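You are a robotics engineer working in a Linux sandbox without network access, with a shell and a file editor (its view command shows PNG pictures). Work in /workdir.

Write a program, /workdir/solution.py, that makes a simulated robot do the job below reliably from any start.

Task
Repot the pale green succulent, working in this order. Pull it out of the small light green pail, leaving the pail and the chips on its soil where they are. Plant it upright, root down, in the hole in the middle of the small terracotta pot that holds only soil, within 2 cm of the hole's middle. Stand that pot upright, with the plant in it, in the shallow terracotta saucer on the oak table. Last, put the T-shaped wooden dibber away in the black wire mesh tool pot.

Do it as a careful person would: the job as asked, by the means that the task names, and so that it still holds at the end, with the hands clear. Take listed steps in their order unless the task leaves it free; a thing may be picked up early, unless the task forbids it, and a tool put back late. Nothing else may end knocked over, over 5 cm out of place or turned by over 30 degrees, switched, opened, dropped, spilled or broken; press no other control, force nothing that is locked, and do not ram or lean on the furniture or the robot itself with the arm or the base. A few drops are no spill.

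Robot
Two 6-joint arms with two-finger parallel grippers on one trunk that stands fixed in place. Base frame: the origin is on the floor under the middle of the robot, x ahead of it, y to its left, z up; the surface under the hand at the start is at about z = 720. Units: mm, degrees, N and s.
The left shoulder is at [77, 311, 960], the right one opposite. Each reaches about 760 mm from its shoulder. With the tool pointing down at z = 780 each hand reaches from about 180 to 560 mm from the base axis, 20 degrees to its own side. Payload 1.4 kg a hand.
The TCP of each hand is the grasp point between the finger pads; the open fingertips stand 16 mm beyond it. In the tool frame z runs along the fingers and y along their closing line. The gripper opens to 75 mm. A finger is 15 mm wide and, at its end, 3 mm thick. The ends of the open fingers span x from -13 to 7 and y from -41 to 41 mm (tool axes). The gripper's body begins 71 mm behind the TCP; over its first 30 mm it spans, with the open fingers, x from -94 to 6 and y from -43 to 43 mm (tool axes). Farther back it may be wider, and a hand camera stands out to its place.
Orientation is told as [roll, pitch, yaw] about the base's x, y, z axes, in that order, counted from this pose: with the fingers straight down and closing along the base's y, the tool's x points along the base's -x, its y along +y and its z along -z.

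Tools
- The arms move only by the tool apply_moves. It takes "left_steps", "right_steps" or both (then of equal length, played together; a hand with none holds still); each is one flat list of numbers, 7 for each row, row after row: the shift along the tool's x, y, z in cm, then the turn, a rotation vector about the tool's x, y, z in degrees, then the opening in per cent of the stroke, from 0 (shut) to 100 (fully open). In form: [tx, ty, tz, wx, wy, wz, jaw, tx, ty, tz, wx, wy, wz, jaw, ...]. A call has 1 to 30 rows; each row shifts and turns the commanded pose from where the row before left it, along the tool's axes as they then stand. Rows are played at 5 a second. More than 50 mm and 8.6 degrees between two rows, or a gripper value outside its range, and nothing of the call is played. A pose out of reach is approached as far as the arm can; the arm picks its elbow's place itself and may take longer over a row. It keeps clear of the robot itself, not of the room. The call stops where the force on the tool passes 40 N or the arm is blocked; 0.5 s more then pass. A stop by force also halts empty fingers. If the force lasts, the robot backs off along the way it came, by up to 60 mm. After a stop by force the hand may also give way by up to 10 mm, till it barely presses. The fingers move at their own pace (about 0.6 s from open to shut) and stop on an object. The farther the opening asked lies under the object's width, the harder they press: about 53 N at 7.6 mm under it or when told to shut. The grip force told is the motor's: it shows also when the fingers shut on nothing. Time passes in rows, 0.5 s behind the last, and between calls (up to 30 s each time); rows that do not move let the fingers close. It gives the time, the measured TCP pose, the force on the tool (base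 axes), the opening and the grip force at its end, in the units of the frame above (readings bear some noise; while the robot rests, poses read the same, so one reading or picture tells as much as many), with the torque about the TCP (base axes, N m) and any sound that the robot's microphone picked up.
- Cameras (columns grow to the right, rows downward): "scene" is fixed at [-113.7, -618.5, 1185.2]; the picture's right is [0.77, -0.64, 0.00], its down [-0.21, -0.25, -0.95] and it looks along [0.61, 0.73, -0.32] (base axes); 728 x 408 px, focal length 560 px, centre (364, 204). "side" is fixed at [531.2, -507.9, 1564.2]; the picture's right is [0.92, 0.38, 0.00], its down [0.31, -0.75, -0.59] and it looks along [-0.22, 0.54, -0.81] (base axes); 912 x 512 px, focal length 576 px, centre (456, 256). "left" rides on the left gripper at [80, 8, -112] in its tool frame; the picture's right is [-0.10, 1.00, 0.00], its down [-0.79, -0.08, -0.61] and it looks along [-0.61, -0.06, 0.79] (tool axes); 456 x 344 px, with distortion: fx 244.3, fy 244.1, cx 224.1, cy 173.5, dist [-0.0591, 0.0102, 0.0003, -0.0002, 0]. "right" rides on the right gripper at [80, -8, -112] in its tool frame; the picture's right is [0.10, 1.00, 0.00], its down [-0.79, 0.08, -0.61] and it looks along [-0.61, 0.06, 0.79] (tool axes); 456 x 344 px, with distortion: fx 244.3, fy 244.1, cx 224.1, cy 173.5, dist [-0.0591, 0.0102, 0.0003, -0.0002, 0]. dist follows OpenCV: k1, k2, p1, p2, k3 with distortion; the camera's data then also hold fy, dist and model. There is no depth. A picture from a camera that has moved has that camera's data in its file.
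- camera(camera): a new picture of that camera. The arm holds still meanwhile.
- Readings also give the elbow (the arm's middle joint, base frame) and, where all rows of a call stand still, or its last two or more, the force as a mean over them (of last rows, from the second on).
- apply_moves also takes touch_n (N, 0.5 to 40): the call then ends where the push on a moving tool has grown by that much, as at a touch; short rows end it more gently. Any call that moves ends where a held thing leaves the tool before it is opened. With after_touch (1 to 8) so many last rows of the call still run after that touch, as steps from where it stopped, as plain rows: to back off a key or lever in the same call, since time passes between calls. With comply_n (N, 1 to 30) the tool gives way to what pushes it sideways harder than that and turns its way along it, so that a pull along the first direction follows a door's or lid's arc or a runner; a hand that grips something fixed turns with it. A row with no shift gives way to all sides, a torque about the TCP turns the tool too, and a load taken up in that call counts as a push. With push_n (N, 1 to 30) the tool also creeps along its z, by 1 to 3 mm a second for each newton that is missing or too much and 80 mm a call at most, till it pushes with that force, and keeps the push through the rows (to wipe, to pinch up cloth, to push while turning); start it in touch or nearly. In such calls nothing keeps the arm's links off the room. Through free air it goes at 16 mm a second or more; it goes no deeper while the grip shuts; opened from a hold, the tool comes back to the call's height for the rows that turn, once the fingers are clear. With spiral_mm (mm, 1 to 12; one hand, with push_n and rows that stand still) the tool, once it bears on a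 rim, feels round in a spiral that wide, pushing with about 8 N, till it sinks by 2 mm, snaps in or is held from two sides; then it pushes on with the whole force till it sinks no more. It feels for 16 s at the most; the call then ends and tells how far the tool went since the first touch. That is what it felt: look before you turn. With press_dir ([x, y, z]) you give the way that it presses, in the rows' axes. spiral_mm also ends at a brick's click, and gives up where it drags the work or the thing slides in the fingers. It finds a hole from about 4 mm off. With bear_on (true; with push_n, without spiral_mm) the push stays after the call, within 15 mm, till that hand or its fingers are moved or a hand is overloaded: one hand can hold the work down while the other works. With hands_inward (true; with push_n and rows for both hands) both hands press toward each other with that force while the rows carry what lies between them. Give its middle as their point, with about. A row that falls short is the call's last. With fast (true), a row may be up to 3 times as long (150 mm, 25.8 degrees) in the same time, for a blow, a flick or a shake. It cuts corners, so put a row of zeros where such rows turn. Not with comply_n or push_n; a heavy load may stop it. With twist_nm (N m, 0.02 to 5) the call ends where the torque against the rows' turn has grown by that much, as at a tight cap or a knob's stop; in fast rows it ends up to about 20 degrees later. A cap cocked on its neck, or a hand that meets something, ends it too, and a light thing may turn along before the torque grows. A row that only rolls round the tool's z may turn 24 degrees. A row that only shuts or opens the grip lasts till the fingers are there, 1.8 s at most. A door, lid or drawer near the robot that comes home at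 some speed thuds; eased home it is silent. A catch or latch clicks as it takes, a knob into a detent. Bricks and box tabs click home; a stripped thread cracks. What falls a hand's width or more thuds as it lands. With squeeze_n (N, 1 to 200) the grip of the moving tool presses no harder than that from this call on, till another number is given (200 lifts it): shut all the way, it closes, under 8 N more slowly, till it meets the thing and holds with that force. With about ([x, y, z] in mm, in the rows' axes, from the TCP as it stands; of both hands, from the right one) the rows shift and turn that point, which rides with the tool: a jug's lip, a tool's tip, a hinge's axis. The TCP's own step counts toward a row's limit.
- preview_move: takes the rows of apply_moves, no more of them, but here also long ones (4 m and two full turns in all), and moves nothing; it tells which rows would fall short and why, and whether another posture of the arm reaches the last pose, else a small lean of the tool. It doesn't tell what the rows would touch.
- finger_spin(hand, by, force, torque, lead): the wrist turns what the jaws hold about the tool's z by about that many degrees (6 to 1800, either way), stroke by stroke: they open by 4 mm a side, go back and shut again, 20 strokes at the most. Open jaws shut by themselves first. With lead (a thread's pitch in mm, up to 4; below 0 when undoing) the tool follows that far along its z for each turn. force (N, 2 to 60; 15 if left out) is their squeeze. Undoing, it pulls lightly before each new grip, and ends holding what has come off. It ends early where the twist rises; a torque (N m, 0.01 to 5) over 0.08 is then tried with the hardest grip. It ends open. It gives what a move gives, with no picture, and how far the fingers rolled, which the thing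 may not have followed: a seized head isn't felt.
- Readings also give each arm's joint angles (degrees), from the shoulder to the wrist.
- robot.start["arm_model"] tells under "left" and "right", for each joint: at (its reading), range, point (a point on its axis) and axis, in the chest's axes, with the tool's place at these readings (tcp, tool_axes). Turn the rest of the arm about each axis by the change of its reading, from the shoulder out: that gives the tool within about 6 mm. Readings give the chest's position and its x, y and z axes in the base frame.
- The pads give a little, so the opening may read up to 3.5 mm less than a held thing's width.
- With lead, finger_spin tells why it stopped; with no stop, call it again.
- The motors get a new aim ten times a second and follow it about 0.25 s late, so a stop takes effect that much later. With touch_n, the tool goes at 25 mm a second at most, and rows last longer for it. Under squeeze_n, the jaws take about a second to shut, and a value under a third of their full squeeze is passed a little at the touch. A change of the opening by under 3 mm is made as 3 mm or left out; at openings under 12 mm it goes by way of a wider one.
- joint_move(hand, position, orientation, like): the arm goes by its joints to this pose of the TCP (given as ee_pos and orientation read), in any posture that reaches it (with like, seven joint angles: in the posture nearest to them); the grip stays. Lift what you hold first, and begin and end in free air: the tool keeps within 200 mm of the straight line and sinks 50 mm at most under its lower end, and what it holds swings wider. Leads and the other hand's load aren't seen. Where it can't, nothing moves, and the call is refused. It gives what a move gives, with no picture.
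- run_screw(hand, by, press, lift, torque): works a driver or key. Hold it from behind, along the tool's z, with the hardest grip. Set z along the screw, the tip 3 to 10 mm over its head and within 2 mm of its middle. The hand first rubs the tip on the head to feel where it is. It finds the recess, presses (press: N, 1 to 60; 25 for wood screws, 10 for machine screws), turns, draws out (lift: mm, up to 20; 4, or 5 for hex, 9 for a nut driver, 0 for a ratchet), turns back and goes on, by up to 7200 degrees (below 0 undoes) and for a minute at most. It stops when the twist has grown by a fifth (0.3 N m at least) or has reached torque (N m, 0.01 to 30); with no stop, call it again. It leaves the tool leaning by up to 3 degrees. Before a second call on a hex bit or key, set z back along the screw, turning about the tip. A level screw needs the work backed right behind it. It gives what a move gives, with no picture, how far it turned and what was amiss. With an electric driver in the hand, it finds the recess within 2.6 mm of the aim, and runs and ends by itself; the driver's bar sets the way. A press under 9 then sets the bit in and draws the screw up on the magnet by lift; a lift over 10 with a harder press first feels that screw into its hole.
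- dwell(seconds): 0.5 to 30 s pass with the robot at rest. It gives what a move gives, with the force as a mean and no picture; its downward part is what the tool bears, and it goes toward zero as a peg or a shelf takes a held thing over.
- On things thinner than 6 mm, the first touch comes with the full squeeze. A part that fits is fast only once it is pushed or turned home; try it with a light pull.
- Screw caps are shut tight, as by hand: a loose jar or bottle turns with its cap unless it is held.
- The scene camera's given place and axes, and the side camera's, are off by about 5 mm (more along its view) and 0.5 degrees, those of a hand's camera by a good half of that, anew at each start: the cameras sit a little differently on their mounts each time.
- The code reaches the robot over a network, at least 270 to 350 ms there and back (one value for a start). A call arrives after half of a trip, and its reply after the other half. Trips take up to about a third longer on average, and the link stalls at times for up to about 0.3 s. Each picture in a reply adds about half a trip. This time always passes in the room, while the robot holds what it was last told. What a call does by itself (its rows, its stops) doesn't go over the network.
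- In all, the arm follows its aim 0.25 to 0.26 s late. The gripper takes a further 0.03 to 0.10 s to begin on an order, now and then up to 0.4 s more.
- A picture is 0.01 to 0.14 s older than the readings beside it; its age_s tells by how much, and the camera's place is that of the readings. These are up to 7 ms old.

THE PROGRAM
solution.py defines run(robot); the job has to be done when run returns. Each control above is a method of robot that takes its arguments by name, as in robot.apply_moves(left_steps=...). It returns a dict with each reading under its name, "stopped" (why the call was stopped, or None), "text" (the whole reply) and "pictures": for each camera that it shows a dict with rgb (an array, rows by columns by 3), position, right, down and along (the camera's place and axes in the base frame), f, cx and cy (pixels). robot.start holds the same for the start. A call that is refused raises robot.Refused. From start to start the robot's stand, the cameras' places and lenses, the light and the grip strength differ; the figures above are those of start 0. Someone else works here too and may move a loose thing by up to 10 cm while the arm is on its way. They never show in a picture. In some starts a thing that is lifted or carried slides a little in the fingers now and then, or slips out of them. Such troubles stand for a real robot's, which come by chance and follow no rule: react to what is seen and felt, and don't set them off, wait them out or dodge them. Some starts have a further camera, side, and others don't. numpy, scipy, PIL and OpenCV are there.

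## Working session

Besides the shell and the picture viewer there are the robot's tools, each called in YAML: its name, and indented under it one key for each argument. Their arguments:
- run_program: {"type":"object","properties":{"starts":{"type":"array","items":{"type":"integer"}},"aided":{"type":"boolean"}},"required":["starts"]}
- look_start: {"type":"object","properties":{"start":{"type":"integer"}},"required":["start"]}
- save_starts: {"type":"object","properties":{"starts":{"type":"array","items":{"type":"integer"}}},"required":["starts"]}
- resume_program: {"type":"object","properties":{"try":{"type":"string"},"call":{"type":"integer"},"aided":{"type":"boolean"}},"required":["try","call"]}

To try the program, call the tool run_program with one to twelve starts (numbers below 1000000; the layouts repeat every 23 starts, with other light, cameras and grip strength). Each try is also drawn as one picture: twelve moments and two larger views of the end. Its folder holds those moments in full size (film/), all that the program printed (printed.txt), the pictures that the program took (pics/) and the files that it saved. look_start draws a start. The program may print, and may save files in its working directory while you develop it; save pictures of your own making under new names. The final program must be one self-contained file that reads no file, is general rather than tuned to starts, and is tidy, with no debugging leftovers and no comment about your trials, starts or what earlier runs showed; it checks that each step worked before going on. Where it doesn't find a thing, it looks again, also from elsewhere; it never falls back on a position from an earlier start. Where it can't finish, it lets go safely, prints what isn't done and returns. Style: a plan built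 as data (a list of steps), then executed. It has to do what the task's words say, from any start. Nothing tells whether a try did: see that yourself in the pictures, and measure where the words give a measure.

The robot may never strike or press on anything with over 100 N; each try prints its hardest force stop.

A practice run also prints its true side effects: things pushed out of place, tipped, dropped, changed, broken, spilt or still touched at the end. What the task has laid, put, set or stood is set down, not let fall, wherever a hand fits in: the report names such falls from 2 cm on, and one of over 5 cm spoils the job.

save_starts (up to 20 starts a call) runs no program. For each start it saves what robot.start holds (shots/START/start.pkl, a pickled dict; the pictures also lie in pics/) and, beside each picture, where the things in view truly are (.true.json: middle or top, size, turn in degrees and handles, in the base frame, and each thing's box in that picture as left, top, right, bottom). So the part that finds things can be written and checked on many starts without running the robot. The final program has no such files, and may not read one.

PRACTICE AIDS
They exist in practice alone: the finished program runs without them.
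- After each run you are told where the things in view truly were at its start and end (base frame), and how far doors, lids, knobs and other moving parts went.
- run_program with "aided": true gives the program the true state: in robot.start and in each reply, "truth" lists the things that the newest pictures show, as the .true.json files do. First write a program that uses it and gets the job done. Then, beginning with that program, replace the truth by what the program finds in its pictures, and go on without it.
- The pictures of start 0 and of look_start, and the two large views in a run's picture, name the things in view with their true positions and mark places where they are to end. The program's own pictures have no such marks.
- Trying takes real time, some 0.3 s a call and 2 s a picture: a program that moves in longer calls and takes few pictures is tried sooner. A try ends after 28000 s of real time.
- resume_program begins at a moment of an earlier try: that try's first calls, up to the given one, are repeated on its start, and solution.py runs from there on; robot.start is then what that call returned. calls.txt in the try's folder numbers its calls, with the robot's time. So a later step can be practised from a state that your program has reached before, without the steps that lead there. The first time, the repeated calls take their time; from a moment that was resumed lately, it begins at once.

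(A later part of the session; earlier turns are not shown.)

View /workdir/tmp/m1.png

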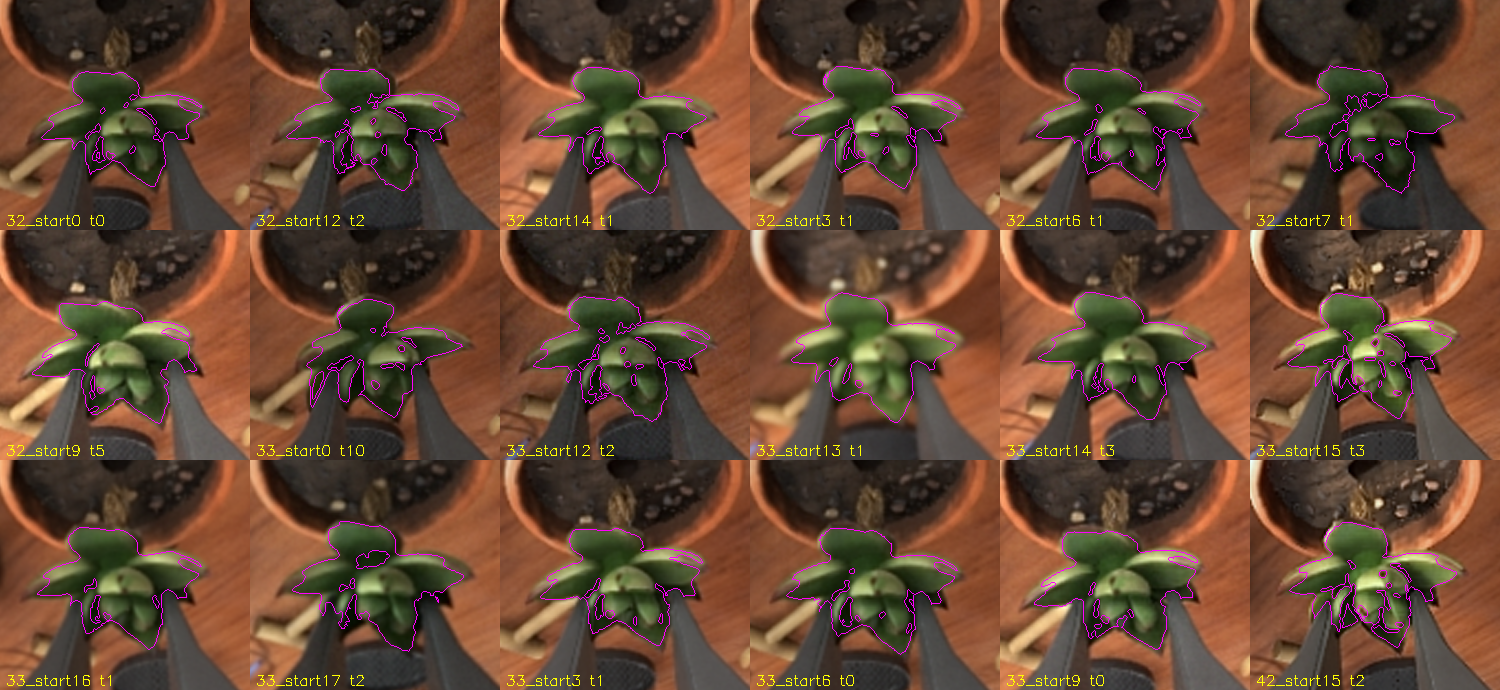

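```bash
cd /workdir && ls && wc -l src/*.py
```

```text
a1.py
ba.pkl
ba.py
body.py
cache.py
camlib.py
dev_head.py
dev_ids.py
dev_tail.py
dv.sh
e18.py
e19.py
e20.py
e21.py
exp1.py
exp2.py
exp3.py
exp4.py
exp5.py
exp6.py
exp_head.py
held.py
jd.py
jl.py
lib0.py
lib1.py
mk.sh
mont.py
off.py
pics
reach.py
runs
shots
sm.py
solution.py
src
src_030
src_033
st.py
start0
summ.py
t1.py
t10.py
t11.py
t12.py
t13.py
t14.py
t15.py
t16.py
t17.py
t18.py
t19.py
t2.py
t20.py
t21.py
t22.py
t3.py
t30.py
t31.py
t32.py
t33.py
t34.py
t35.py
t36.py
t37.py
t38.py
t4.py
t40.py
t41.py
t42.py
t43.py
t44.py
t5.py
t6.py
t7.py
t8.py
t9.py
tmp
v1.py
v10.py
v11.py
v12.py
v13.py
v14.py
v15.py
v16.py
v17.py
v18.py
v19.py
v2.py
v20.py
v21.py
v22.py
v23.py
v24.py
v3.py
v4.py
v5.py
v6.py
v7.py
v8.py
v9.py
  130 src/p1_geometry.py
  274 src/p2_camera.py
  211 src/p3_things.py
   98 src/p4_shapes.py
  214 src/p5_arm.py
  358 src/p6_job.py
 1285 total
```

```bash
cd /workdir && cat src/p1*.py src/p2*.py
```

```text
"""Repot the succulent, stand its pot in the saucer and put the dibber away.

Lengths are in mm and angles in degrees; poses are 4 x 4 matrices in the base frame.
The arms' readings are some degrees off, so each arm first calibrates itself from the
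pictures of its own camera. Every thing is then measured again just before it is touched.
"""
import contextlib
import itertools
from dataclasses import dataclass
from typing import Callable

import cv2
import numpy as np
from scipy import ndimage
from scipy.optimize import least_squares
from scipy.spatial.transform import Rotation

# ------------------------------------------------------------------------------ geometry

UP = np.array([0.0, 0.0, 1.0])
FINGERS_DOWN = np.diag([-1.0, 1.0, -1.0])


def unit(v):
    return v / np.maximum(np.linalg.norm(v, axis=-1, keepdims=True), 1e-9)


def turn(vector):
    """The rotation matrix of a rotation vector."""
    return cv2.Rodrigues(np.radians(np.asarray(vector, float)))[0]


def turn_of(matrix):
    return Rotation.from_matrix(matrix).as_rotvec(degrees=True)


def heading(angle):
    return np.array([np.cos(np.radians(angle)), np.sin(np.radians(angle)), 0.0])


def bearing(vector):
    return np.degrees(np.arctan2(vector[1], vector[0]))


def pose(position=(0.0, 0.0, 0.0), axes=np.eye(3)):
    frame = np.eye(4)
    frame[:3, :3], frame[:3, 3] = axes, position
    return frame


def inverse(frame):
    return pose(-frame[:3, :3].T @ frame[:3, 3], frame[:3, :3].T)


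def carry(frame, points):
    return np.asarray(points, float) @ frame[:3, :3].T + frame[:3, 3]


def moved(frame, shift):
    return pose(frame[:3, 3] + shift, frame[:3, :3])


def apart(one, other):
    """The distance between two poses as seen from above."""
    return np.linalg.norm((one - other)[:2, 3])


def twist(one, other):
    """The angle between two poses."""
    return np.linalg.norm(turn_of(one[:3, :3].T @ other[:3, :3]))


def subdivided(frames, length, angle):
    """The poses after the first along straight lines through frames, in steps no larger than given."""
    steps = []
    for before, after in zip(frames, frames[1:]):
        shift, swing = after[:3, 3] - before[:3, 3], turn_of(after[:3, :3] @ before[:3, :3].T)
        count = 1 + int(max(np.linalg.norm(shift) / length, np.linalg.norm(swing) / angle))
        steps += [pose(before[:3, 3] + share * shift, turn(share * swing) @ before[:3, :3])
                  for share in np.arange(1, count + 1) / count]
    return steps


def tool_axes(azimuth, lean=0.0, roll=0.0):
    """Fingers down, rolled about the vertical, then leant so that they point toward azimuth."""
    return turn(UP * azimuth) @ turn([0, -lean, 0]) @ turn(UP * roll) @ FINGERS_DOWN


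class Chain:
    """Forward and inverse kinematics of one arm, in terms of its joint readings."""

    def __init__(self, start, side):
        model = start["arm_model"][side]
        chest = pose(start["chest position"], np.array(start["chest axes"]).T)
        self.used = [i for i, (low, high) in enumerate(model["range"]) if high > low]
        self.home = np.array(model["at"])[self.used]
        self.limits = np.array(model["range"])[self.used]
        self.points = carry(chest, model["point"])[self.used]
        self.axes = unit(np.array(model["axis"])[self.used] @ chest[:3, :3].T)
        axes = Rotation.from_matrix(np.array(model["tool_axes"]).T).as_matrix()
        self.tool = chest @ pose(model["tcp"], axes)

    def links(self, joints):
        """The tool's pose, and each joint's axis and a point on it."""
        frame, axes, points = np.eye(4), [], []
        for axis, point, angle in zip(self.axes, self.points, joints - self.home):
            axes.append(frame[:3, :3] @ axis)
            points.append(carry(frame, point))
            rotation = turn(axis * angle)
            frame = frame @ pose(point - rotation @ point, rotation)
        return frame @ self.tool, np.array(axes), np.array(points)

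    def forward(self, joints):
        return self.links(joints)[0]

    def solve(self, target, joints, margin=0.0):
        """The joints nearest to a pose, and how far they leave the tool from it."""
        low, high = self.limits[:, 0] + margin, self.limits[:, 1] - margin
        for _ in range(40):
            frame, axes, points = self.links(joints)
            error = np.r_[target[:3, 3] - frame[:3, 3],
                          3 * turn_of(target[:3, :3] @ frame[:3, :3].T)]
            if np.abs(error).max() < 0.01:
                break
            slopes = np.c_[np.radians(np.cross(axes, frame[:3, 3] - points)), 3 * axes].T
            step = np.linalg.solve(slopes.T @ slopes + 0.02 * np.eye(6), slopes.T @ error)
            joints = np.clip(joints + step * min(1, 20 / np.abs(step).max()), low, high)
        return joints, np.abs(error).max()


# ------------------------------------------------------------------------------ hand cameras

# The outline of a finger: z in the tool frame, its thickness there, and x of its slanted back.
FINGER_FRONT = 7.0
FINGER_Z = np.array([14, 10, 5, 0, -5, -10, -15, -20, -25, -30, -35, -40, -45, -50.0])
FINGER_THICKNESS = np.array([2.2, 3.4, 4.3, 5.2, 6.1, 6.9, 8.3, 10.3, 12.4, 14.4, 16.5, 18.6, 20.7, 22.6])
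FINGER_BACK = np.array([-4.3, -8.4, -12.7, -16.6, -20.3, -23.0, -26.5, -28.9, -32.7, -36.5])
FINGERTIP = 16.0
STROKE = 75.0

# Mixes of red, green and blue.
BRIGHT = (0.5, 0.35, 0.15)
RED = (1.0, 0.0, 0.0)
WARM = (1.0, 0.0, -1.0)
GREEN = (-0.5, 1.0, -0.5)
YELLOW = (0.5, 0.5, -1.0)


def finger_outlines(opening):
    """The edges that the hand's camera sees against the room, with the way out of the finger."""
    back_z = FINGER_Z[:len(FINGER_BACK)]
    for side in (-1, 1):
        front = np.broadcast_arrays(FINGER_FRONT, side * (opening / 2 + FINGER_THICKNESS), FINGER_Z)
        yield np.stack(front, 1), side
        yield np.stack(np.broadcast_arrays(FINGER_BACK, side * opening / 2, back_z), 1), -side


def hand_points(opening):
    """Points on the outside of the gripper and of its camera, in the tool frame."""
    half = opening / 2
    levels = [(16, -4, half + 3), (-15, -27, half + 9), (-40, -46, half + 19), (-60, -62, half + 27),
              (-71, -94, 43), (-101, -94, 45), (-140, -94, 50)]
    hand = [(x, y, z) for z, back, side in levels for x in np.linspace(back, FINGER_FRONT, 5) for y in (-side, 0, side)]
    return np.array(hand + list(itertools.product((35, 70, 110), (-25, 0, 25), (-99, -140))))


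class Optics:
    """What is known of one arm's errors: joint offsets, shift of its foot and camera mount."""

    # The usual size of: six joint offsets, the foot's shift, the camera's turn on its mount.
    SPREAD = np.array([0.7, 1.0, 0.6, 4.0, 1.5, 2.5, 2.5, 2.5, 2.5, 0.3, 0.3, 0.4])

    def __init__(self, start, side):
        self.chain = Chain(start, side)
        self.told_mount = inverse(self.chain.tool) @ camera_pose(start["pictures"][side])
        self.mount_shift = np.zeros(3)
        self.set_errors(np.zeros(12))

    def set_errors(self, errors):
        self.errors, self.offsets = errors, errors[:6]
        ahead = np.array([0.0, 30.0, 80.0, 70.0, 90.0, 0.0])
        drift = self.chain.forward(ahead + self.offsets) - self.chain.forward(ahead)
        self.foot = pose(errors[6:9] - drift[:3, 3])

    def mount(self):
        axes = turn(self.errors[9:]) @ self.told_mount[:3, :3]
        return pose(self.told_mount[:3, 3] + self.mount_shift, axes)

    def tool_at(self, joints):
        """Where the tool truly is at these joint readings."""
        return self.foot @ self.chain.forward(joints + self.offsets)

    def joints_for(self, target, near, margin=0.0):
        joints, miss = self.chain.solve(inverse(self.foot) @ target, near + self.offsets, margin)
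        return joints - self.offsets, miss


def camera_pose(picture):
    axes = np.array([picture["right"], picture["down"], picture["along"]]).T
    return pose(picture["position"], Rotation.from_matrix(axes).as_matrix())


class Shot:
    """A picture of a hand's camera, white-balanced on the grey gripper."""

    def __init__(self, picture, optics, joints, opening):
        self.optics, self.opening = optics, opening
        self.focal = np.array([picture["f"], picture.get("fy", picture["f"])])
        self.centre = np.array([picture["cx"], picture["cy"]])
        self.distortion = np.array(picture.get("dist", np.zeros(5)), float)
        told = camera_pose(picture) @ inverse(optics.told_mount)
        self.joints = optics.chain.solve(told, joints)[0]
        self.rgb = picture["rgb"].astype(np.float32)
        self.locate()
        body = self.fill(self.project_tool(list(itertools.product([0], [-25, 25], [-75, -95]))))
        grey = np.median(self.rgb[body > 0], axis=0)
        self.rgb *= grey.mean() / grey
        self.mask_gripper()

    def locate(self):
        self.tool = self.optics.tool_at(self.joints)
        self.camera = self.tool @ self.optics.mount()
        self.eye = self.camera[:3, 3]

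    def mask_gripper(self):
        """Sets self.free: where the picture shows the room and not the gripper."""
        half = self.opening / 2
        parts = [list(itertools.product([10, -30], [-max(half + 28, 52), max(half + 28, 52)], [-60, -95]))]
        for side in (-1, 1):
            tip = [(7, half, 17), (7, half + 3, 17), (-4, half, 16)]
            waist = [(7, half, -12), (7, half + 7.5, -12), (-25, half, -12)]
            foot = [(7, half, -60), (7, half + 27, -60), (-62, half, -60)]
            parts += [np.array(corners) * [1, side, 1] for corners in (tip + waist, waist + foot)]
        hidden = np.max([self.fill(self.project_tool(part)) for part in parts], axis=0)
        self.free = 1 - cv2.dilate(hidden, np.ones((7, 7), np.uint8))
        self.free[:2] = self.free[-2:] = self.free[:, :2] = self.free[:, -2:] = 0

    def mask_held(self, points):
        self.free[self.fill(self.project_tool(points)) > 0] = 0

    def fill(self, pixels):
        hull = cv2.convexHull(np.round(pixels).astype(np.int32))
        return cv2.fillConvexPoly(np.zeros(self.rgb.shape[:2], np.uint8), hull, 1)

    def pixels(self, points):
        """Where points given in the camera's frame appear."""
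        flat = np.clip(points[..., :2] / np.maximum(points[..., 2:], 1.0), -1.8, 1.8)
        x, y = flat[..., 0], flat[..., 1]
        k1, k2, p1, p2, k3 = self.distortion
        r2 = x * x + y * y
        gain = 1 + r2 * (k1 + r2 * (k2 + r2 * k3))
        bent = [x * gain + 2 * p1 * x * y + p2 * (r2 + 2 * x * x),
                y * gain + 2 * p2 * x * y + p1 * (r2 + 2 * y * y)]
        return np.stack(bent, -1) * self.focal + self.centre

    def project(self, points):
        return self.pixels(carry(inverse(self.camera), points))

    def project_tool(self, points):
        return self.pixels(carry(inverse(self.optics.mount()), points))

    def rays(self, pixels):
        """Unit directions through pixels, in the camera's frame."""
        lens = np.array([[self.focal[0], 0, self.centre[0]], [0, self.focal[1], self.centre[1]], [0, 0, 1]])
        flat = cv2.undistortPoints(np.asarray(pixels, float).reshape(-1, 1, 2), lens, self.distortion)[:, 0]
        return unit(np.c_[flat, np.ones(len(flat))])

    def on_plane(self, pixels, height):
        rays = self.rays(pixels) @ self.camera[:3, :3].T
        return self.eye + rays * ((height - self.eye[2]) / np.minimum(rays[:, 2:], -0.05))

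    def aim_point(self, height):
        """The middle of what the shot shows of a level plane."""
        return self.on_plane([self.centre * [1, 0.7]], height)[0]

    def channel(self, mix):
        return self.rgb @ np.float32(mix)

    def has_colour(self, pixels, colour, method=cv2.INTER_LINEAR):
        return colour.matches(sample(self.rgb, pixels, method).clip(0))

    def sees(self, pixels):
        return sample(self.free, pixels, cv2.INTER_NEAREST) > 0


def sample(image, pixels, method=cv2.INTER_LINEAR):
    grid = np.float32(pixels).reshape(-1, pixels.shape[-2], 2)
    return cv2.remap(image, grid, None, method).reshape(pixels.shape[:-1] + image.shape[2:])


def find_edges(image, pixels, normals, reach):
    """Along each normal, the place within reach where the image rises most, and that rise."""
    steps = np.arange(-reach - 3, reach + 3.1, 0.5)
    profile = sample(image, pixels[:, None] + steps[:, None] * normals[:, None], cv2.INTER_CUBIC)
    slope = 2 * ndimage.gaussian_filter1d(profile, 1.6, order=1)[:, 5:-5]
    steps = steps[5:-5]
    best = 1 + (slope * np.exp(-0.5 * (steps / (1.2 * reach)) ** 2))[:, 1:-1].argmax(1)
    before, peak, after = (slope[np.arange(len(best)), best + k] for k in (-1, 0, 1))
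    nudge = np.clip(0.5 * (after - before) / np.maximum(2 * peak - before - after, 1e-3), -1, 1)
    return pixels + (steps[best] + 0.5 * nudge)[:, None] * normals, peak


def calibrate_mount(optics, shots):
    """Shifts the camera on its mount till the fingers' outline falls where the pictures show it."""
    shots = [shot for shot in shots if shot.opening > STROKE - 5]
    for reach in (14, 8, 4, 2.5, 2):
        points, found, normals = [], [], []
        for shot in shots:
            warm = shot.channel(WARM)
            for outline, way in finger_outlines(shot.opening):
                pixels = shot.project_tool(outline)
                normal = unit(np.gradient(pixels, axis=0)[:, ::-1] * [1, -1])
                normal *= way * np.sign(normal[:, :1])
                edge, rise = find_edges(warm, pixels, normal, reach)
                clear = (rise > 8) & (np.abs(sample(warm, edge - 4 * normal)) < 15)
                points.append(outline[clear])
                found.append(edge[clear])
                normals.append(normal[clear])
        points, found, normals = map(np.concatenate, (points, found, normals))

        def misses(shift):
            optics.mount_shift = shift
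            return np.r_[((shots[0].project_tool(points) - found) * normals).sum(1), shift / 10]

        optics.mount_shift = least_squares(misses, optics.mount_shift, loss="cauchy", f_scale=reach / 5).x


def keypoints(shot):
    """Rays to the picture's distinct spots, and their descriptions."""
    grey = np.clip(shot.channel(BRIGHT), 0, 255).astype(np.uint8)
    grey, free = (cv2.resize(image, None, fx=1.5, fy=1.5) for image in (grey, shot.free))
    free = cv2.erode(free, np.ones((9, 9), np.uint8))
    spots, looks = cv2.SIFT_create(1500, contrastThreshold=0.012).detectAndCompute(grey, free)
    pixels = (np.array([spot.pt for spot in spots]) + 0.25) / 1.5 - 0.5
    return shot.rays(pixels), np.sqrt(looks / looks.sum(1, keepdims=True))


def match_spots(shots):
    """Pairs of rays to the same spot: index and ray of the one shot, index and ray of the other."""
    spots = [keypoints(shot) for shot in shots]
    matches = []
    for i, j in itertools.combinations(range(len(shots)), 2):
        if np.linalg.norm(shots[i].eye - shots[j].eye) < 25:
            continue
        likeness = spots[i][1] @ spots[j][1].T
        partner = likeness.argmax(1)
        second, first = np.partition(likeness, -2, axis=1)[:, -2:].T
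        sure = (likeness.argmax(0)[partner] == np.arange(len(partner))) & (1 - first < 0.6 * (1 - second))
        if sure.sum() >= 12:
            matches.append((np.full(sure.sum(), i), spots[i][0][sure],
                            np.full(sure.sum(), j), spots[j][0][partner[sure]]))
    return [np.concatenate(column) for column in zip(*matches)]


def cross_rays(shots, matches):
    """Where matched rays come closest, by how many pixels they miss, and their parallax."""
    i, ray_i, j, ray_j = matches
    cameras = np.array([shot.camera for shot in shots])
    a, b = (np.einsum("nij,nj->ni", cameras[k, :3, :3], ray) for k, ray in ((i, ray_i), (j, ray_j)))
    base = cameras[j, :3, 3] - cameras[i, :3, 3]
    across = np.cross(a, b)
    lever = np.sqrt((np.cross(base, a) ** 2).sum(1) + (np.cross(base, b) ** 2).sum(1))
    miss = shots[0].focal[0] * (across * base).sum(1) / lever
    distance = (np.cross(base, b) * across).sum(1) / np.maximum((across ** 2).sum(1), 1e-9)
    return cameras[i, :3, 3] + a * distance[:, None], miss, np.linalg.norm(across, axis=1)


def calibrate_joints(optics, shots):
    """Finds both arms' errors from spots seen in several shots. Returns those spots' places."""
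    matches = match_spots(shots)

    def misses(scaled, tolerance):
        for each, part in zip(optics, scaled.reshape(len(optics), -1)):
            each.set_errors(part * Optics.SPREAD)
        for shot in shots:
            shot.locate()
        miss = cross_rays(shots, matches)[1] / tolerance
        return np.r_[0.5 * np.sign(miss) * np.sqrt(np.log1p(miss ** 2)), scaled]

    scaled = np.concatenate([each.errors / Optics.SPREAD for each in optics])
    for tolerance in (6.0, 2.0, 0.7):
        scaled = least_squares(misses, scaled, args=(tolerance,), max_nfev=12, ftol=1e-4).x
    misses(scaled, 1.0)
    places, miss, parallax = cross_rays(shots, matches)
    return places[(np.abs(miss) < 0.8) & (parallax > 0.15)]


def table_height(spots):
    """The height of the lowest level on which the spots cover a wide area."""
    spots = spots[spots[:, 2] > 400]
    areas = np.array([len(np.unique(spots[np.abs(spots[:, 2] - z) < 6, :2] // 30, axis=0)) for z in spots[:, 2]])
    height = spots[areas > 0.4 * areas.max(), 2].min()
    for _ in range(20):
        height = np.median(spots[np.abs(spots[:, 2] - height) < 10, 2])
    return height


def tall_growth(spots, table):
    """Upright cylinders around the clusters of high spots: x, y, radius and top."""
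    spots = spots[spots[:, 2] > table + 70]
    spots = spots[(np.linalg.norm(spots - spots[:, None], axis=-1) < 20).sum(1) > 2]
    return [(x, y, 30, z + 20) for x, y, z in spots]
```

```bash
cd /workdir && cat src/p3*.py src/p4*.py
```

```text
# ------------------------------------------------------------------------------ finding things


@dataclass(frozen=True)
class Colour:
    """Ranges of redness (100 log R/G) and yellowness (100 log G/B). A light colour bleaches in glare."""
    redness: tuple
    yellowness: tuple
    light: bool = False

    def matches(self, rgb):
        red, green, blue = np.moveaxis(100 * np.log(rgb + 4), -1, 0)
        glare = self.light * np.clip((rgb[..., 1] - 160) / 70, 0, 1)
        (red_low, red_high), (yellow_low, yellow_high) = self.redness, self.yellowness
        return ((red - green > red_low - glare * max(red_low + 12, 0)) & (red - green < red_high)
                & (green - blue > yellow_low - glare * (yellow_low - 8)) & (green - blue < yellow_high))


TERRACOTTA = Colour((28, 90), (16, 80), light=True)
PALE_GREEN = Colour((-25, 15), (18, 55), light=True)
PALE_WOOD = Colour((5, 36), (28, 70), light=True)
SOIL = Colour((10, 33), (4, 29))
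BLACK = Colour((-10, 16), (-10, 12))
LEAF = Colour((-45, 2), (30, 110))
ROSETTE = Colour((-45, 8), (28, 120))

LEAF_HEIGHT = 63.0
ARM_RANGE = 700.0


@dataclass(frozen=True)
class Edge:
    """One side of a ring of round wire; arc counts from the point nearest to the camera."""
    radius: float
    height: float
    side: float  # half the wire's thickness: above 0 its outer side, below 0 its inner side
    arc: tuple
    mix: tuple
    sign: int  # 1 where the mix grows outward, -1 where it falls
    contrast: float


@dataclass(frozen=True)
class Patch:
    """A ring-shaped area, and the least share of it that has a colour."""
    radii: tuple
    height: float
    colour: Colour
    share: float
    arc: tuple = (0, 180)


@dataclass(frozen=True)
class Vessel:
    name: str
    radius: float
    height: float
    edges: tuple
    patches: tuple
    contents: float = 0.0  # how far they stand over the rim

    @property
    def top(self):
        return self.height + self.contents

    def find(self, shot, table, expected):
        """The vessel's pose, moved along the line of sight till it stands on the table; else None."""
        foot = find_vessel(shot, self, table, expected)
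        if foot is None:
            return None
        sight = foot + self.height * UP - shot.eye
        return pose(foot + sight * (table - foot[2]) / sight[2])

    def is_gone(self, shot, place):
        """Whether the shot shows other colours than the vessel's at its place."""
        return not colours_match(shot, self, place[:3, 3], if_hidden=True)


PAIL = Vessel("green pail", 38, 57,
              (Edge(35.8, 57, -1.0, (0, 75), GREEN, 1, 3), Edge(36.9, 57, 1.0, (70, 180), GREEN, -1, 4)),
              (Patch((0, 10), 62, LEAF, 0.5), Patch((35.5, 37), 56, PALE_GREEN, 0.4)))
POT = Vessel("small terracotta pot", 36, 66,
             (Edge(34, 64, -2.0, (0, 95), RED, 1, 10), Edge(34, 64, 2.0, (70, 180), RED, -1, 4)),
             (Patch((8, 24), 56, SOIL, 0.7), Patch((33.5, 35), 65, TERRACOTTA, 0.45)))
PLANTED_POT = Vessel("planted pot", 36, 66, (POT.edges[0], Edge(34, 64, 2.0, (70, 130), RED, -1, 4)),
                     (Patch((0, 12), 72, LEAF, 0.4), POT.patches[1]), contents=28)
SAUCER = Vessel("saucer", 75, 28,
                (Edge(72.2, 27, -2.5, (0, 180), RED, 1, 1.5), Edge(72.2, 27, 2.5, (50, 180), RED, -1, 2)),
                (Patch((40, 72), 20, TERRACOTTA, 0.6),))
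MESH_POT = Vessel("mesh pot", 40, 98,
                  (Edge(38.5, 94, -2.0, (60, 180), WARM, -1, 3), Edge(39.5, 94, 2.0, (60, 180), WARM, 1, 3),
                   Edge(40, 0, 1.0, (0, 100), WARM, 1, 5)),
                  (Patch((0, 30), 3, BLACK, 0.6),))


def ring_angles(arc, facing, step=5):
    half = np.arange(arc[0] + step / 2, arc[1], step)
    angles = np.radians(facing + np.r_[half, -half])
    return np.c_[np.cos(angles), np.sin(angles), np.zeros(len(angles))]


def edge_pixels(shot, edge, foot, spokes):
    """Where an edge of a vessel standing at foot appears, and its outward normals."""
    points = foot + edge.radius * spokes + edge.height * UP
    pixels = shot.project(points)
    along = shot.project(points + np.cross(UP, spokes)) - pixels
    normals = unit(along[:, ::-1] * [1, -1])
    normals *= np.sign((normals * (shot.project(points + spokes) - pixels)).sum(1, keepdims=True))
    scale = shot.focal[0] / ((points - shot.eye) @ shot.camera[:3, 2])
    return pixels + normals * (edge.side * scale)[:, None], normals


def fit_vessel(shot, vessel, foot):
    """Moves a vessel's foot till its edges lie on the picture's. Returns it and the share that fit."""
    foot, start = np.array(foot, float), np.array(foot, float)
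    spokes = [ring_angles(edge.arc, bearing(shot.eye - foot)) for edge in vessel.edges]
    images = [edge.sign * shot.channel(edge.mix) for edge in vessel.edges]

    def outline(place):
        parts = [edge_pixels(shot, edge, place, each) for edge, each in zip(vessel.edges, spokes)]
        return [np.concatenate(column) for column in zip(*parts)]

    for reach in (5, 3, 2, 2):
        found, clear, seen = [], [], []
        for edge, each, image in zip(vessel.edges, spokes, images):
            pixels, normals = edge_pixels(shot, edge, foot, each)
            places, rise = find_edges(image, pixels, normals, reach)
            found.append(places)
            seen.append(shot.sees(pixels))
            clear.append(seen[-1] & (rise > edge.contrast))
        found, clear, seen = map(np.concatenate, (found, clear, seen))
        if clear.sum() < 15:
            return foot, 0.0
        normals = outline(foot)[1]

        def misses(place):
            return np.r_[((outline(place)[0] - found) * normals).sum(1)[clear], (place - start) / 20]

        foot = least_squares(misses, foot, loss="cauchy", f_scale=reach / 5, max_nfev=8).x
    return foot, (np.abs(misses(foot)[:-3]) < 1.0).sum() / max(seen.sum(), 0.5 * len(seen))


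def colours_match(shot, vessel, foot, if_hidden=False):
    for patch in vessel.patches:
        spokes = ring_angles(patch.arc, bearing(shot.eye - foot), 10)
        points = foot + patch.height * UP + np.linspace(*patch.radii, 5)[:, None, None] * spokes
        pixels = shot.project(points)
        seen = shot.sees(pixels)
        if not (shot.has_colour(pixels, patch.colour)[seen].mean() > patch.share
                if seen.mean() > 0.15 else if_hidden):
            return False
    return True


class TopView:
    """A shot redrawn as a map of a level plane."""

    def __init__(self, shot, middle, span, cell):
        self.shot, self.cell = shot, cell
        steps = np.arange(-span, span, cell)
        self.xy = np.stack(np.meshgrid(middle[0] + steps, middle[1] + steps, indexing="ij"), -1)

    def pixels(self, height):
        return self.shot.project(np.dstack([self.xy, np.full(self.xy.shape[:2], height)]))

    def ring(self, inner, outer):
        """A ring's weights, and the rows' and columns' part of its outward direction."""
        steps = np.arange(-np.ceil(outer / self.cell) - 1, np.ceil(outer / self.cell) + 2) * self.cell
        rows, columns = np.meshgrid(steps, steps, indexing="ij")
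        radius = np.maximum(np.hypot(rows, columns), 1e-6)
        weights = np.clip(1 + np.minimum(radius - inner, outer - radius) / self.cell, 0, 1)
        return weights / weights.sum(), rows / radius, columns / radius


def vessel_candidates(view, vessel, table, any_colour):
    """Places where the vessel's rings and colours both show."""
    score = 0.0
    for edge in vessel.edges:
        pixels = view.pixels(table + edge.height)
        image = sample(edge.sign * view.shot.channel(edge.mix), pixels)
        slopes = np.gradient(cv2.GaussianBlur(image, (0, 0), 0.7))
        gain = view.shot.sees(pixels) / (np.hypot(*slopes) + edge.contrast)
        weights, *outward = view.ring(edge.radius + edge.side, edge.radius + edge.side)
        score += sum(cv2.filter2D(slope * gain, -1, weights * part, borderType=cv2.BORDER_CONSTANT)
                     for slope, part in zip(slopes, outward)) / len(vessel.edges)
    for patch in vessel.patches:
        pixels = view.pixels(table + patch.height)
        coloured = view.shot.has_colour(pixels, patch.colour) & view.shot.sees(pixels)
        share = cv2.filter2D(np.float32(coloured), -1, view.ring(*patch.radii)[0])
        score *= np.clip(share / (0.7 * patch.share), any_colour, 1)
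    score *= np.linalg.norm(view.xy, axis=-1) < ARM_RANGE
    peaks = (score == ndimage.maximum_filter(score, 9)) & (score > 0.08)
    return [np.r_[xy, table] for xy in view.xy[peaks][np.argsort(-score[peaks])[:4]]]


def find_vessel(shot, vessel, table, expected=None):
    """The foot of the vessel if the shot shows it, else None. Where it is expected, its outline will do."""
    def as_expected(xy):
        return expected is not None and np.linalg.norm(xy - expected[:2, 3], axis=-1) < 12

    view = TopView(shot, shot.aim_point(table), 1.1 * (shot.eye[2] - table), 2.5)
    guesses = vessel_candidates(view, vessel, table, as_expected(view.xy))
    best, best_fit = None, 0.55
    for guess in guesses + ([] if expected is None else [np.r_[expected[:2, 3], table]]):
        foot, fit = fit_vessel(shot, vessel, guess)
        standing = abs(foot[2] - table) < 5 + 0.03 * np.linalg.norm(foot - shot.eye)
        if standing and fit > best_fit and (as_expected(foot[:2]) or colours_match(shot, vessel, foot)):
            best, best_fit = foot, fit
    return best


# The dibber, counted from the middle of its handle along the shaft.
HANDLE_LENGTH, HANDLE_RADIUS, PALE_SHAFT, DIBBER_LENGTH = 45.0, 7.0, 101.0, 130.0


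def blobs(view, height, colour, where=True, gap=0):
    """The areas of a colour on a level plane as arrays of points, the largest first.

    Areas that are no more than gap cells apart count as one."""
    pixels, shot = view.pixels(height), view.shot
    lit = sample(shot.rgb, pixels)[..., 1] > 25
    mask = shot.has_colour(pixels, colour, cv2.INTER_CUBIC) & lit & shot.sees(pixels) & where
    mask = ndimage.binary_fill_holes(ndimage.binary_opening(mask, iterations=2))
    labels = ndimage.label(ndimage.maximum_filter(mask, gap + 1))[0] * mask
    return [view.xy[labels == 1 + k] for k in np.argsort(-np.bincount(labels.ravel())[1:])[:8]]


class Dibber:
    name = "dibber"

    def find(self, shot, table, _expected):
        """The pose of the lying dibber, with x from the handle's middle to the tip; else None."""
        view = TopView(shot, shot.aim_point(table), shot.eye[2] - table, 1.0)
        for points in blobs(view, table + HANDLE_RADIUS, PALE_WOOD, gap=6):
            if not 1000 < len(points) < 2400:
                continue
            middle = points.mean(0)
            way = np.linalg.svd(points - middle, full_matrices=False)[2][0]
            way *= np.sign((((points - middle) @ way) ** 3).sum())
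            along, across = (points - middle) @ way, (points - middle) @ [-way[1], way[0]]
            handle = along < along.min() + 2 * HANDLE_RADIUS
            arms = np.abs(across) > 10
            if (abs(np.ptp(along) - PALE_SHAFT - HANDLE_RADIUS) < 14 and abs(np.ptp(across[handle]) - HANDLE_LENGTH) < 9
                    and handle[arms].mean() > 0.75):
                place = middle + way * along[arms].mean()
                return pose([*place, table + HANDLE_RADIUS], turn(UP * bearing(way)))
        return None

    def shows(self, shot, place):
        """Whether the shot shows pale wood all along the shaft of a dibber at place."""
        points = np.dstack(np.broadcast_arrays(np.arange(0, PALE_SHAFT - 10, 2)[:, None], np.arange(-4, 5, 2), 0))
        pixels = shot.project(carry(place, points))
        seen = shot.sees(pixels)[:, 2]
        return seen.sum() > 10 and shot.has_colour(pixels, PALE_WOOD).any(1)[seen].mean() > 0.8

    def stands_in(self, shot, vessel, place):
        """Whether the shot shows the shaft in the mouth of the vessel at place."""
        view = TopView(shot, place[:3, 3], vessel.radius, 0.5)
        mouth = np.linalg.norm(view.xy - place[:2, 3], axis=-1) < vessel.radius - 3
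        found = blobs(view, place[2, 3] + vessel.height, PALE_WOOD, mouth)
        return bool(found) and len(found[0]) * view.cell ** 2 > 120


DIBBER = Dibber()


# The rosette's outline from above: bearing and radius of its tips and notches. Toward bearing 0
# lies the side on which the fingers get in between the leaves.
OUTLINE = np.array([(13, 23), (42, 16), (63, 22), (82, 19), (112, 24), (149, 15), (190, 26), (221, 16),
                    (254, 24), (280, 12), (321, 27), (352, 17)])

# Where the fingers pinch the succulent, in the tool frame.
PINCH = np.array([-3.0, 0.0, 13.0])


def find_rosette(shot, foot, height):
    """The frame of the upright succulent, relative to the foot of its vessel; else None."""
    view = TopView(shot, foot, 36, 0.4)
    on_soil = shot.eye[:2] + (view.xy - shot.eye[:2]) * (1 + 12 / (shot.eye[2] - foot[2] - height))
    inside = np.maximum(*(np.linalg.norm(xy - foot[:2], axis=-1) for xy in (view.xy, on_soil))) < 34
    found = blobs(view, foot[2] + height, ROSETTE, inside)
    if not found or len(found[0]) * view.cell ** 2 < 800:
        return None
    middle = found[0].mean(0)
    spokes = (found[0] - middle).T
    radii = np.zeros(180)
    np.maximum.at(radii, np.int32(bearing(spokes) // 2), np.hypot(*spokes))
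    likeness = [np.corrcoef(radii, np.interp(np.arange(1, 360, 2) - angle, *OUTLINE.T, period=360))[0, 1]
                for angle in range(360)]
    return pose([*middle - foot[:2], 0], turn(UP * np.argmax(likeness))) if max(likeness) > 0.7 else None


def sight_root(shots, load_pose):
    """The held succulent's pose in the hand, set right by where its root's tip shows, if that is plain.

    The plant can swing between the fingertips and shift along their closing line. The root is what
    shows yellow in all shots, while the dark soil passes behind it."""
    swings, shifts = np.arange(-36, 24, 0.6), np.arange(-14, 14.1, 0.5)
    poses = [pose(PINCH, turn([0, -swing, 0])) @ pose(-PINCH) @ load_pose for swing in swings]
    tips = np.array(poses)[:, None, :3, 3] + shifts[:, None] * [0, 1, 0]
    image = np.min([sample(shot.channel(YELLOW), shot.project_tool(tips)) for shot in shots], axis=0)
    beyond, beside = np.mgrid[-14:11, -14:15]
    tip = np.clip(3.5 - 0.5 * np.hypot(np.minimum(beyond, 0), beside), -1, 1)
    likeness = cv2.matchTemplate(image, np.float32(tip), cv2.TM_CCOEFF_NORMED)
    row, column = np.unravel_index(likeness.argmax(), likeness.shape)
    return moved(poses[row + 14], [0, shifts[column + 14], 0]) if likeness.max() > 0.7 else load_pose
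```

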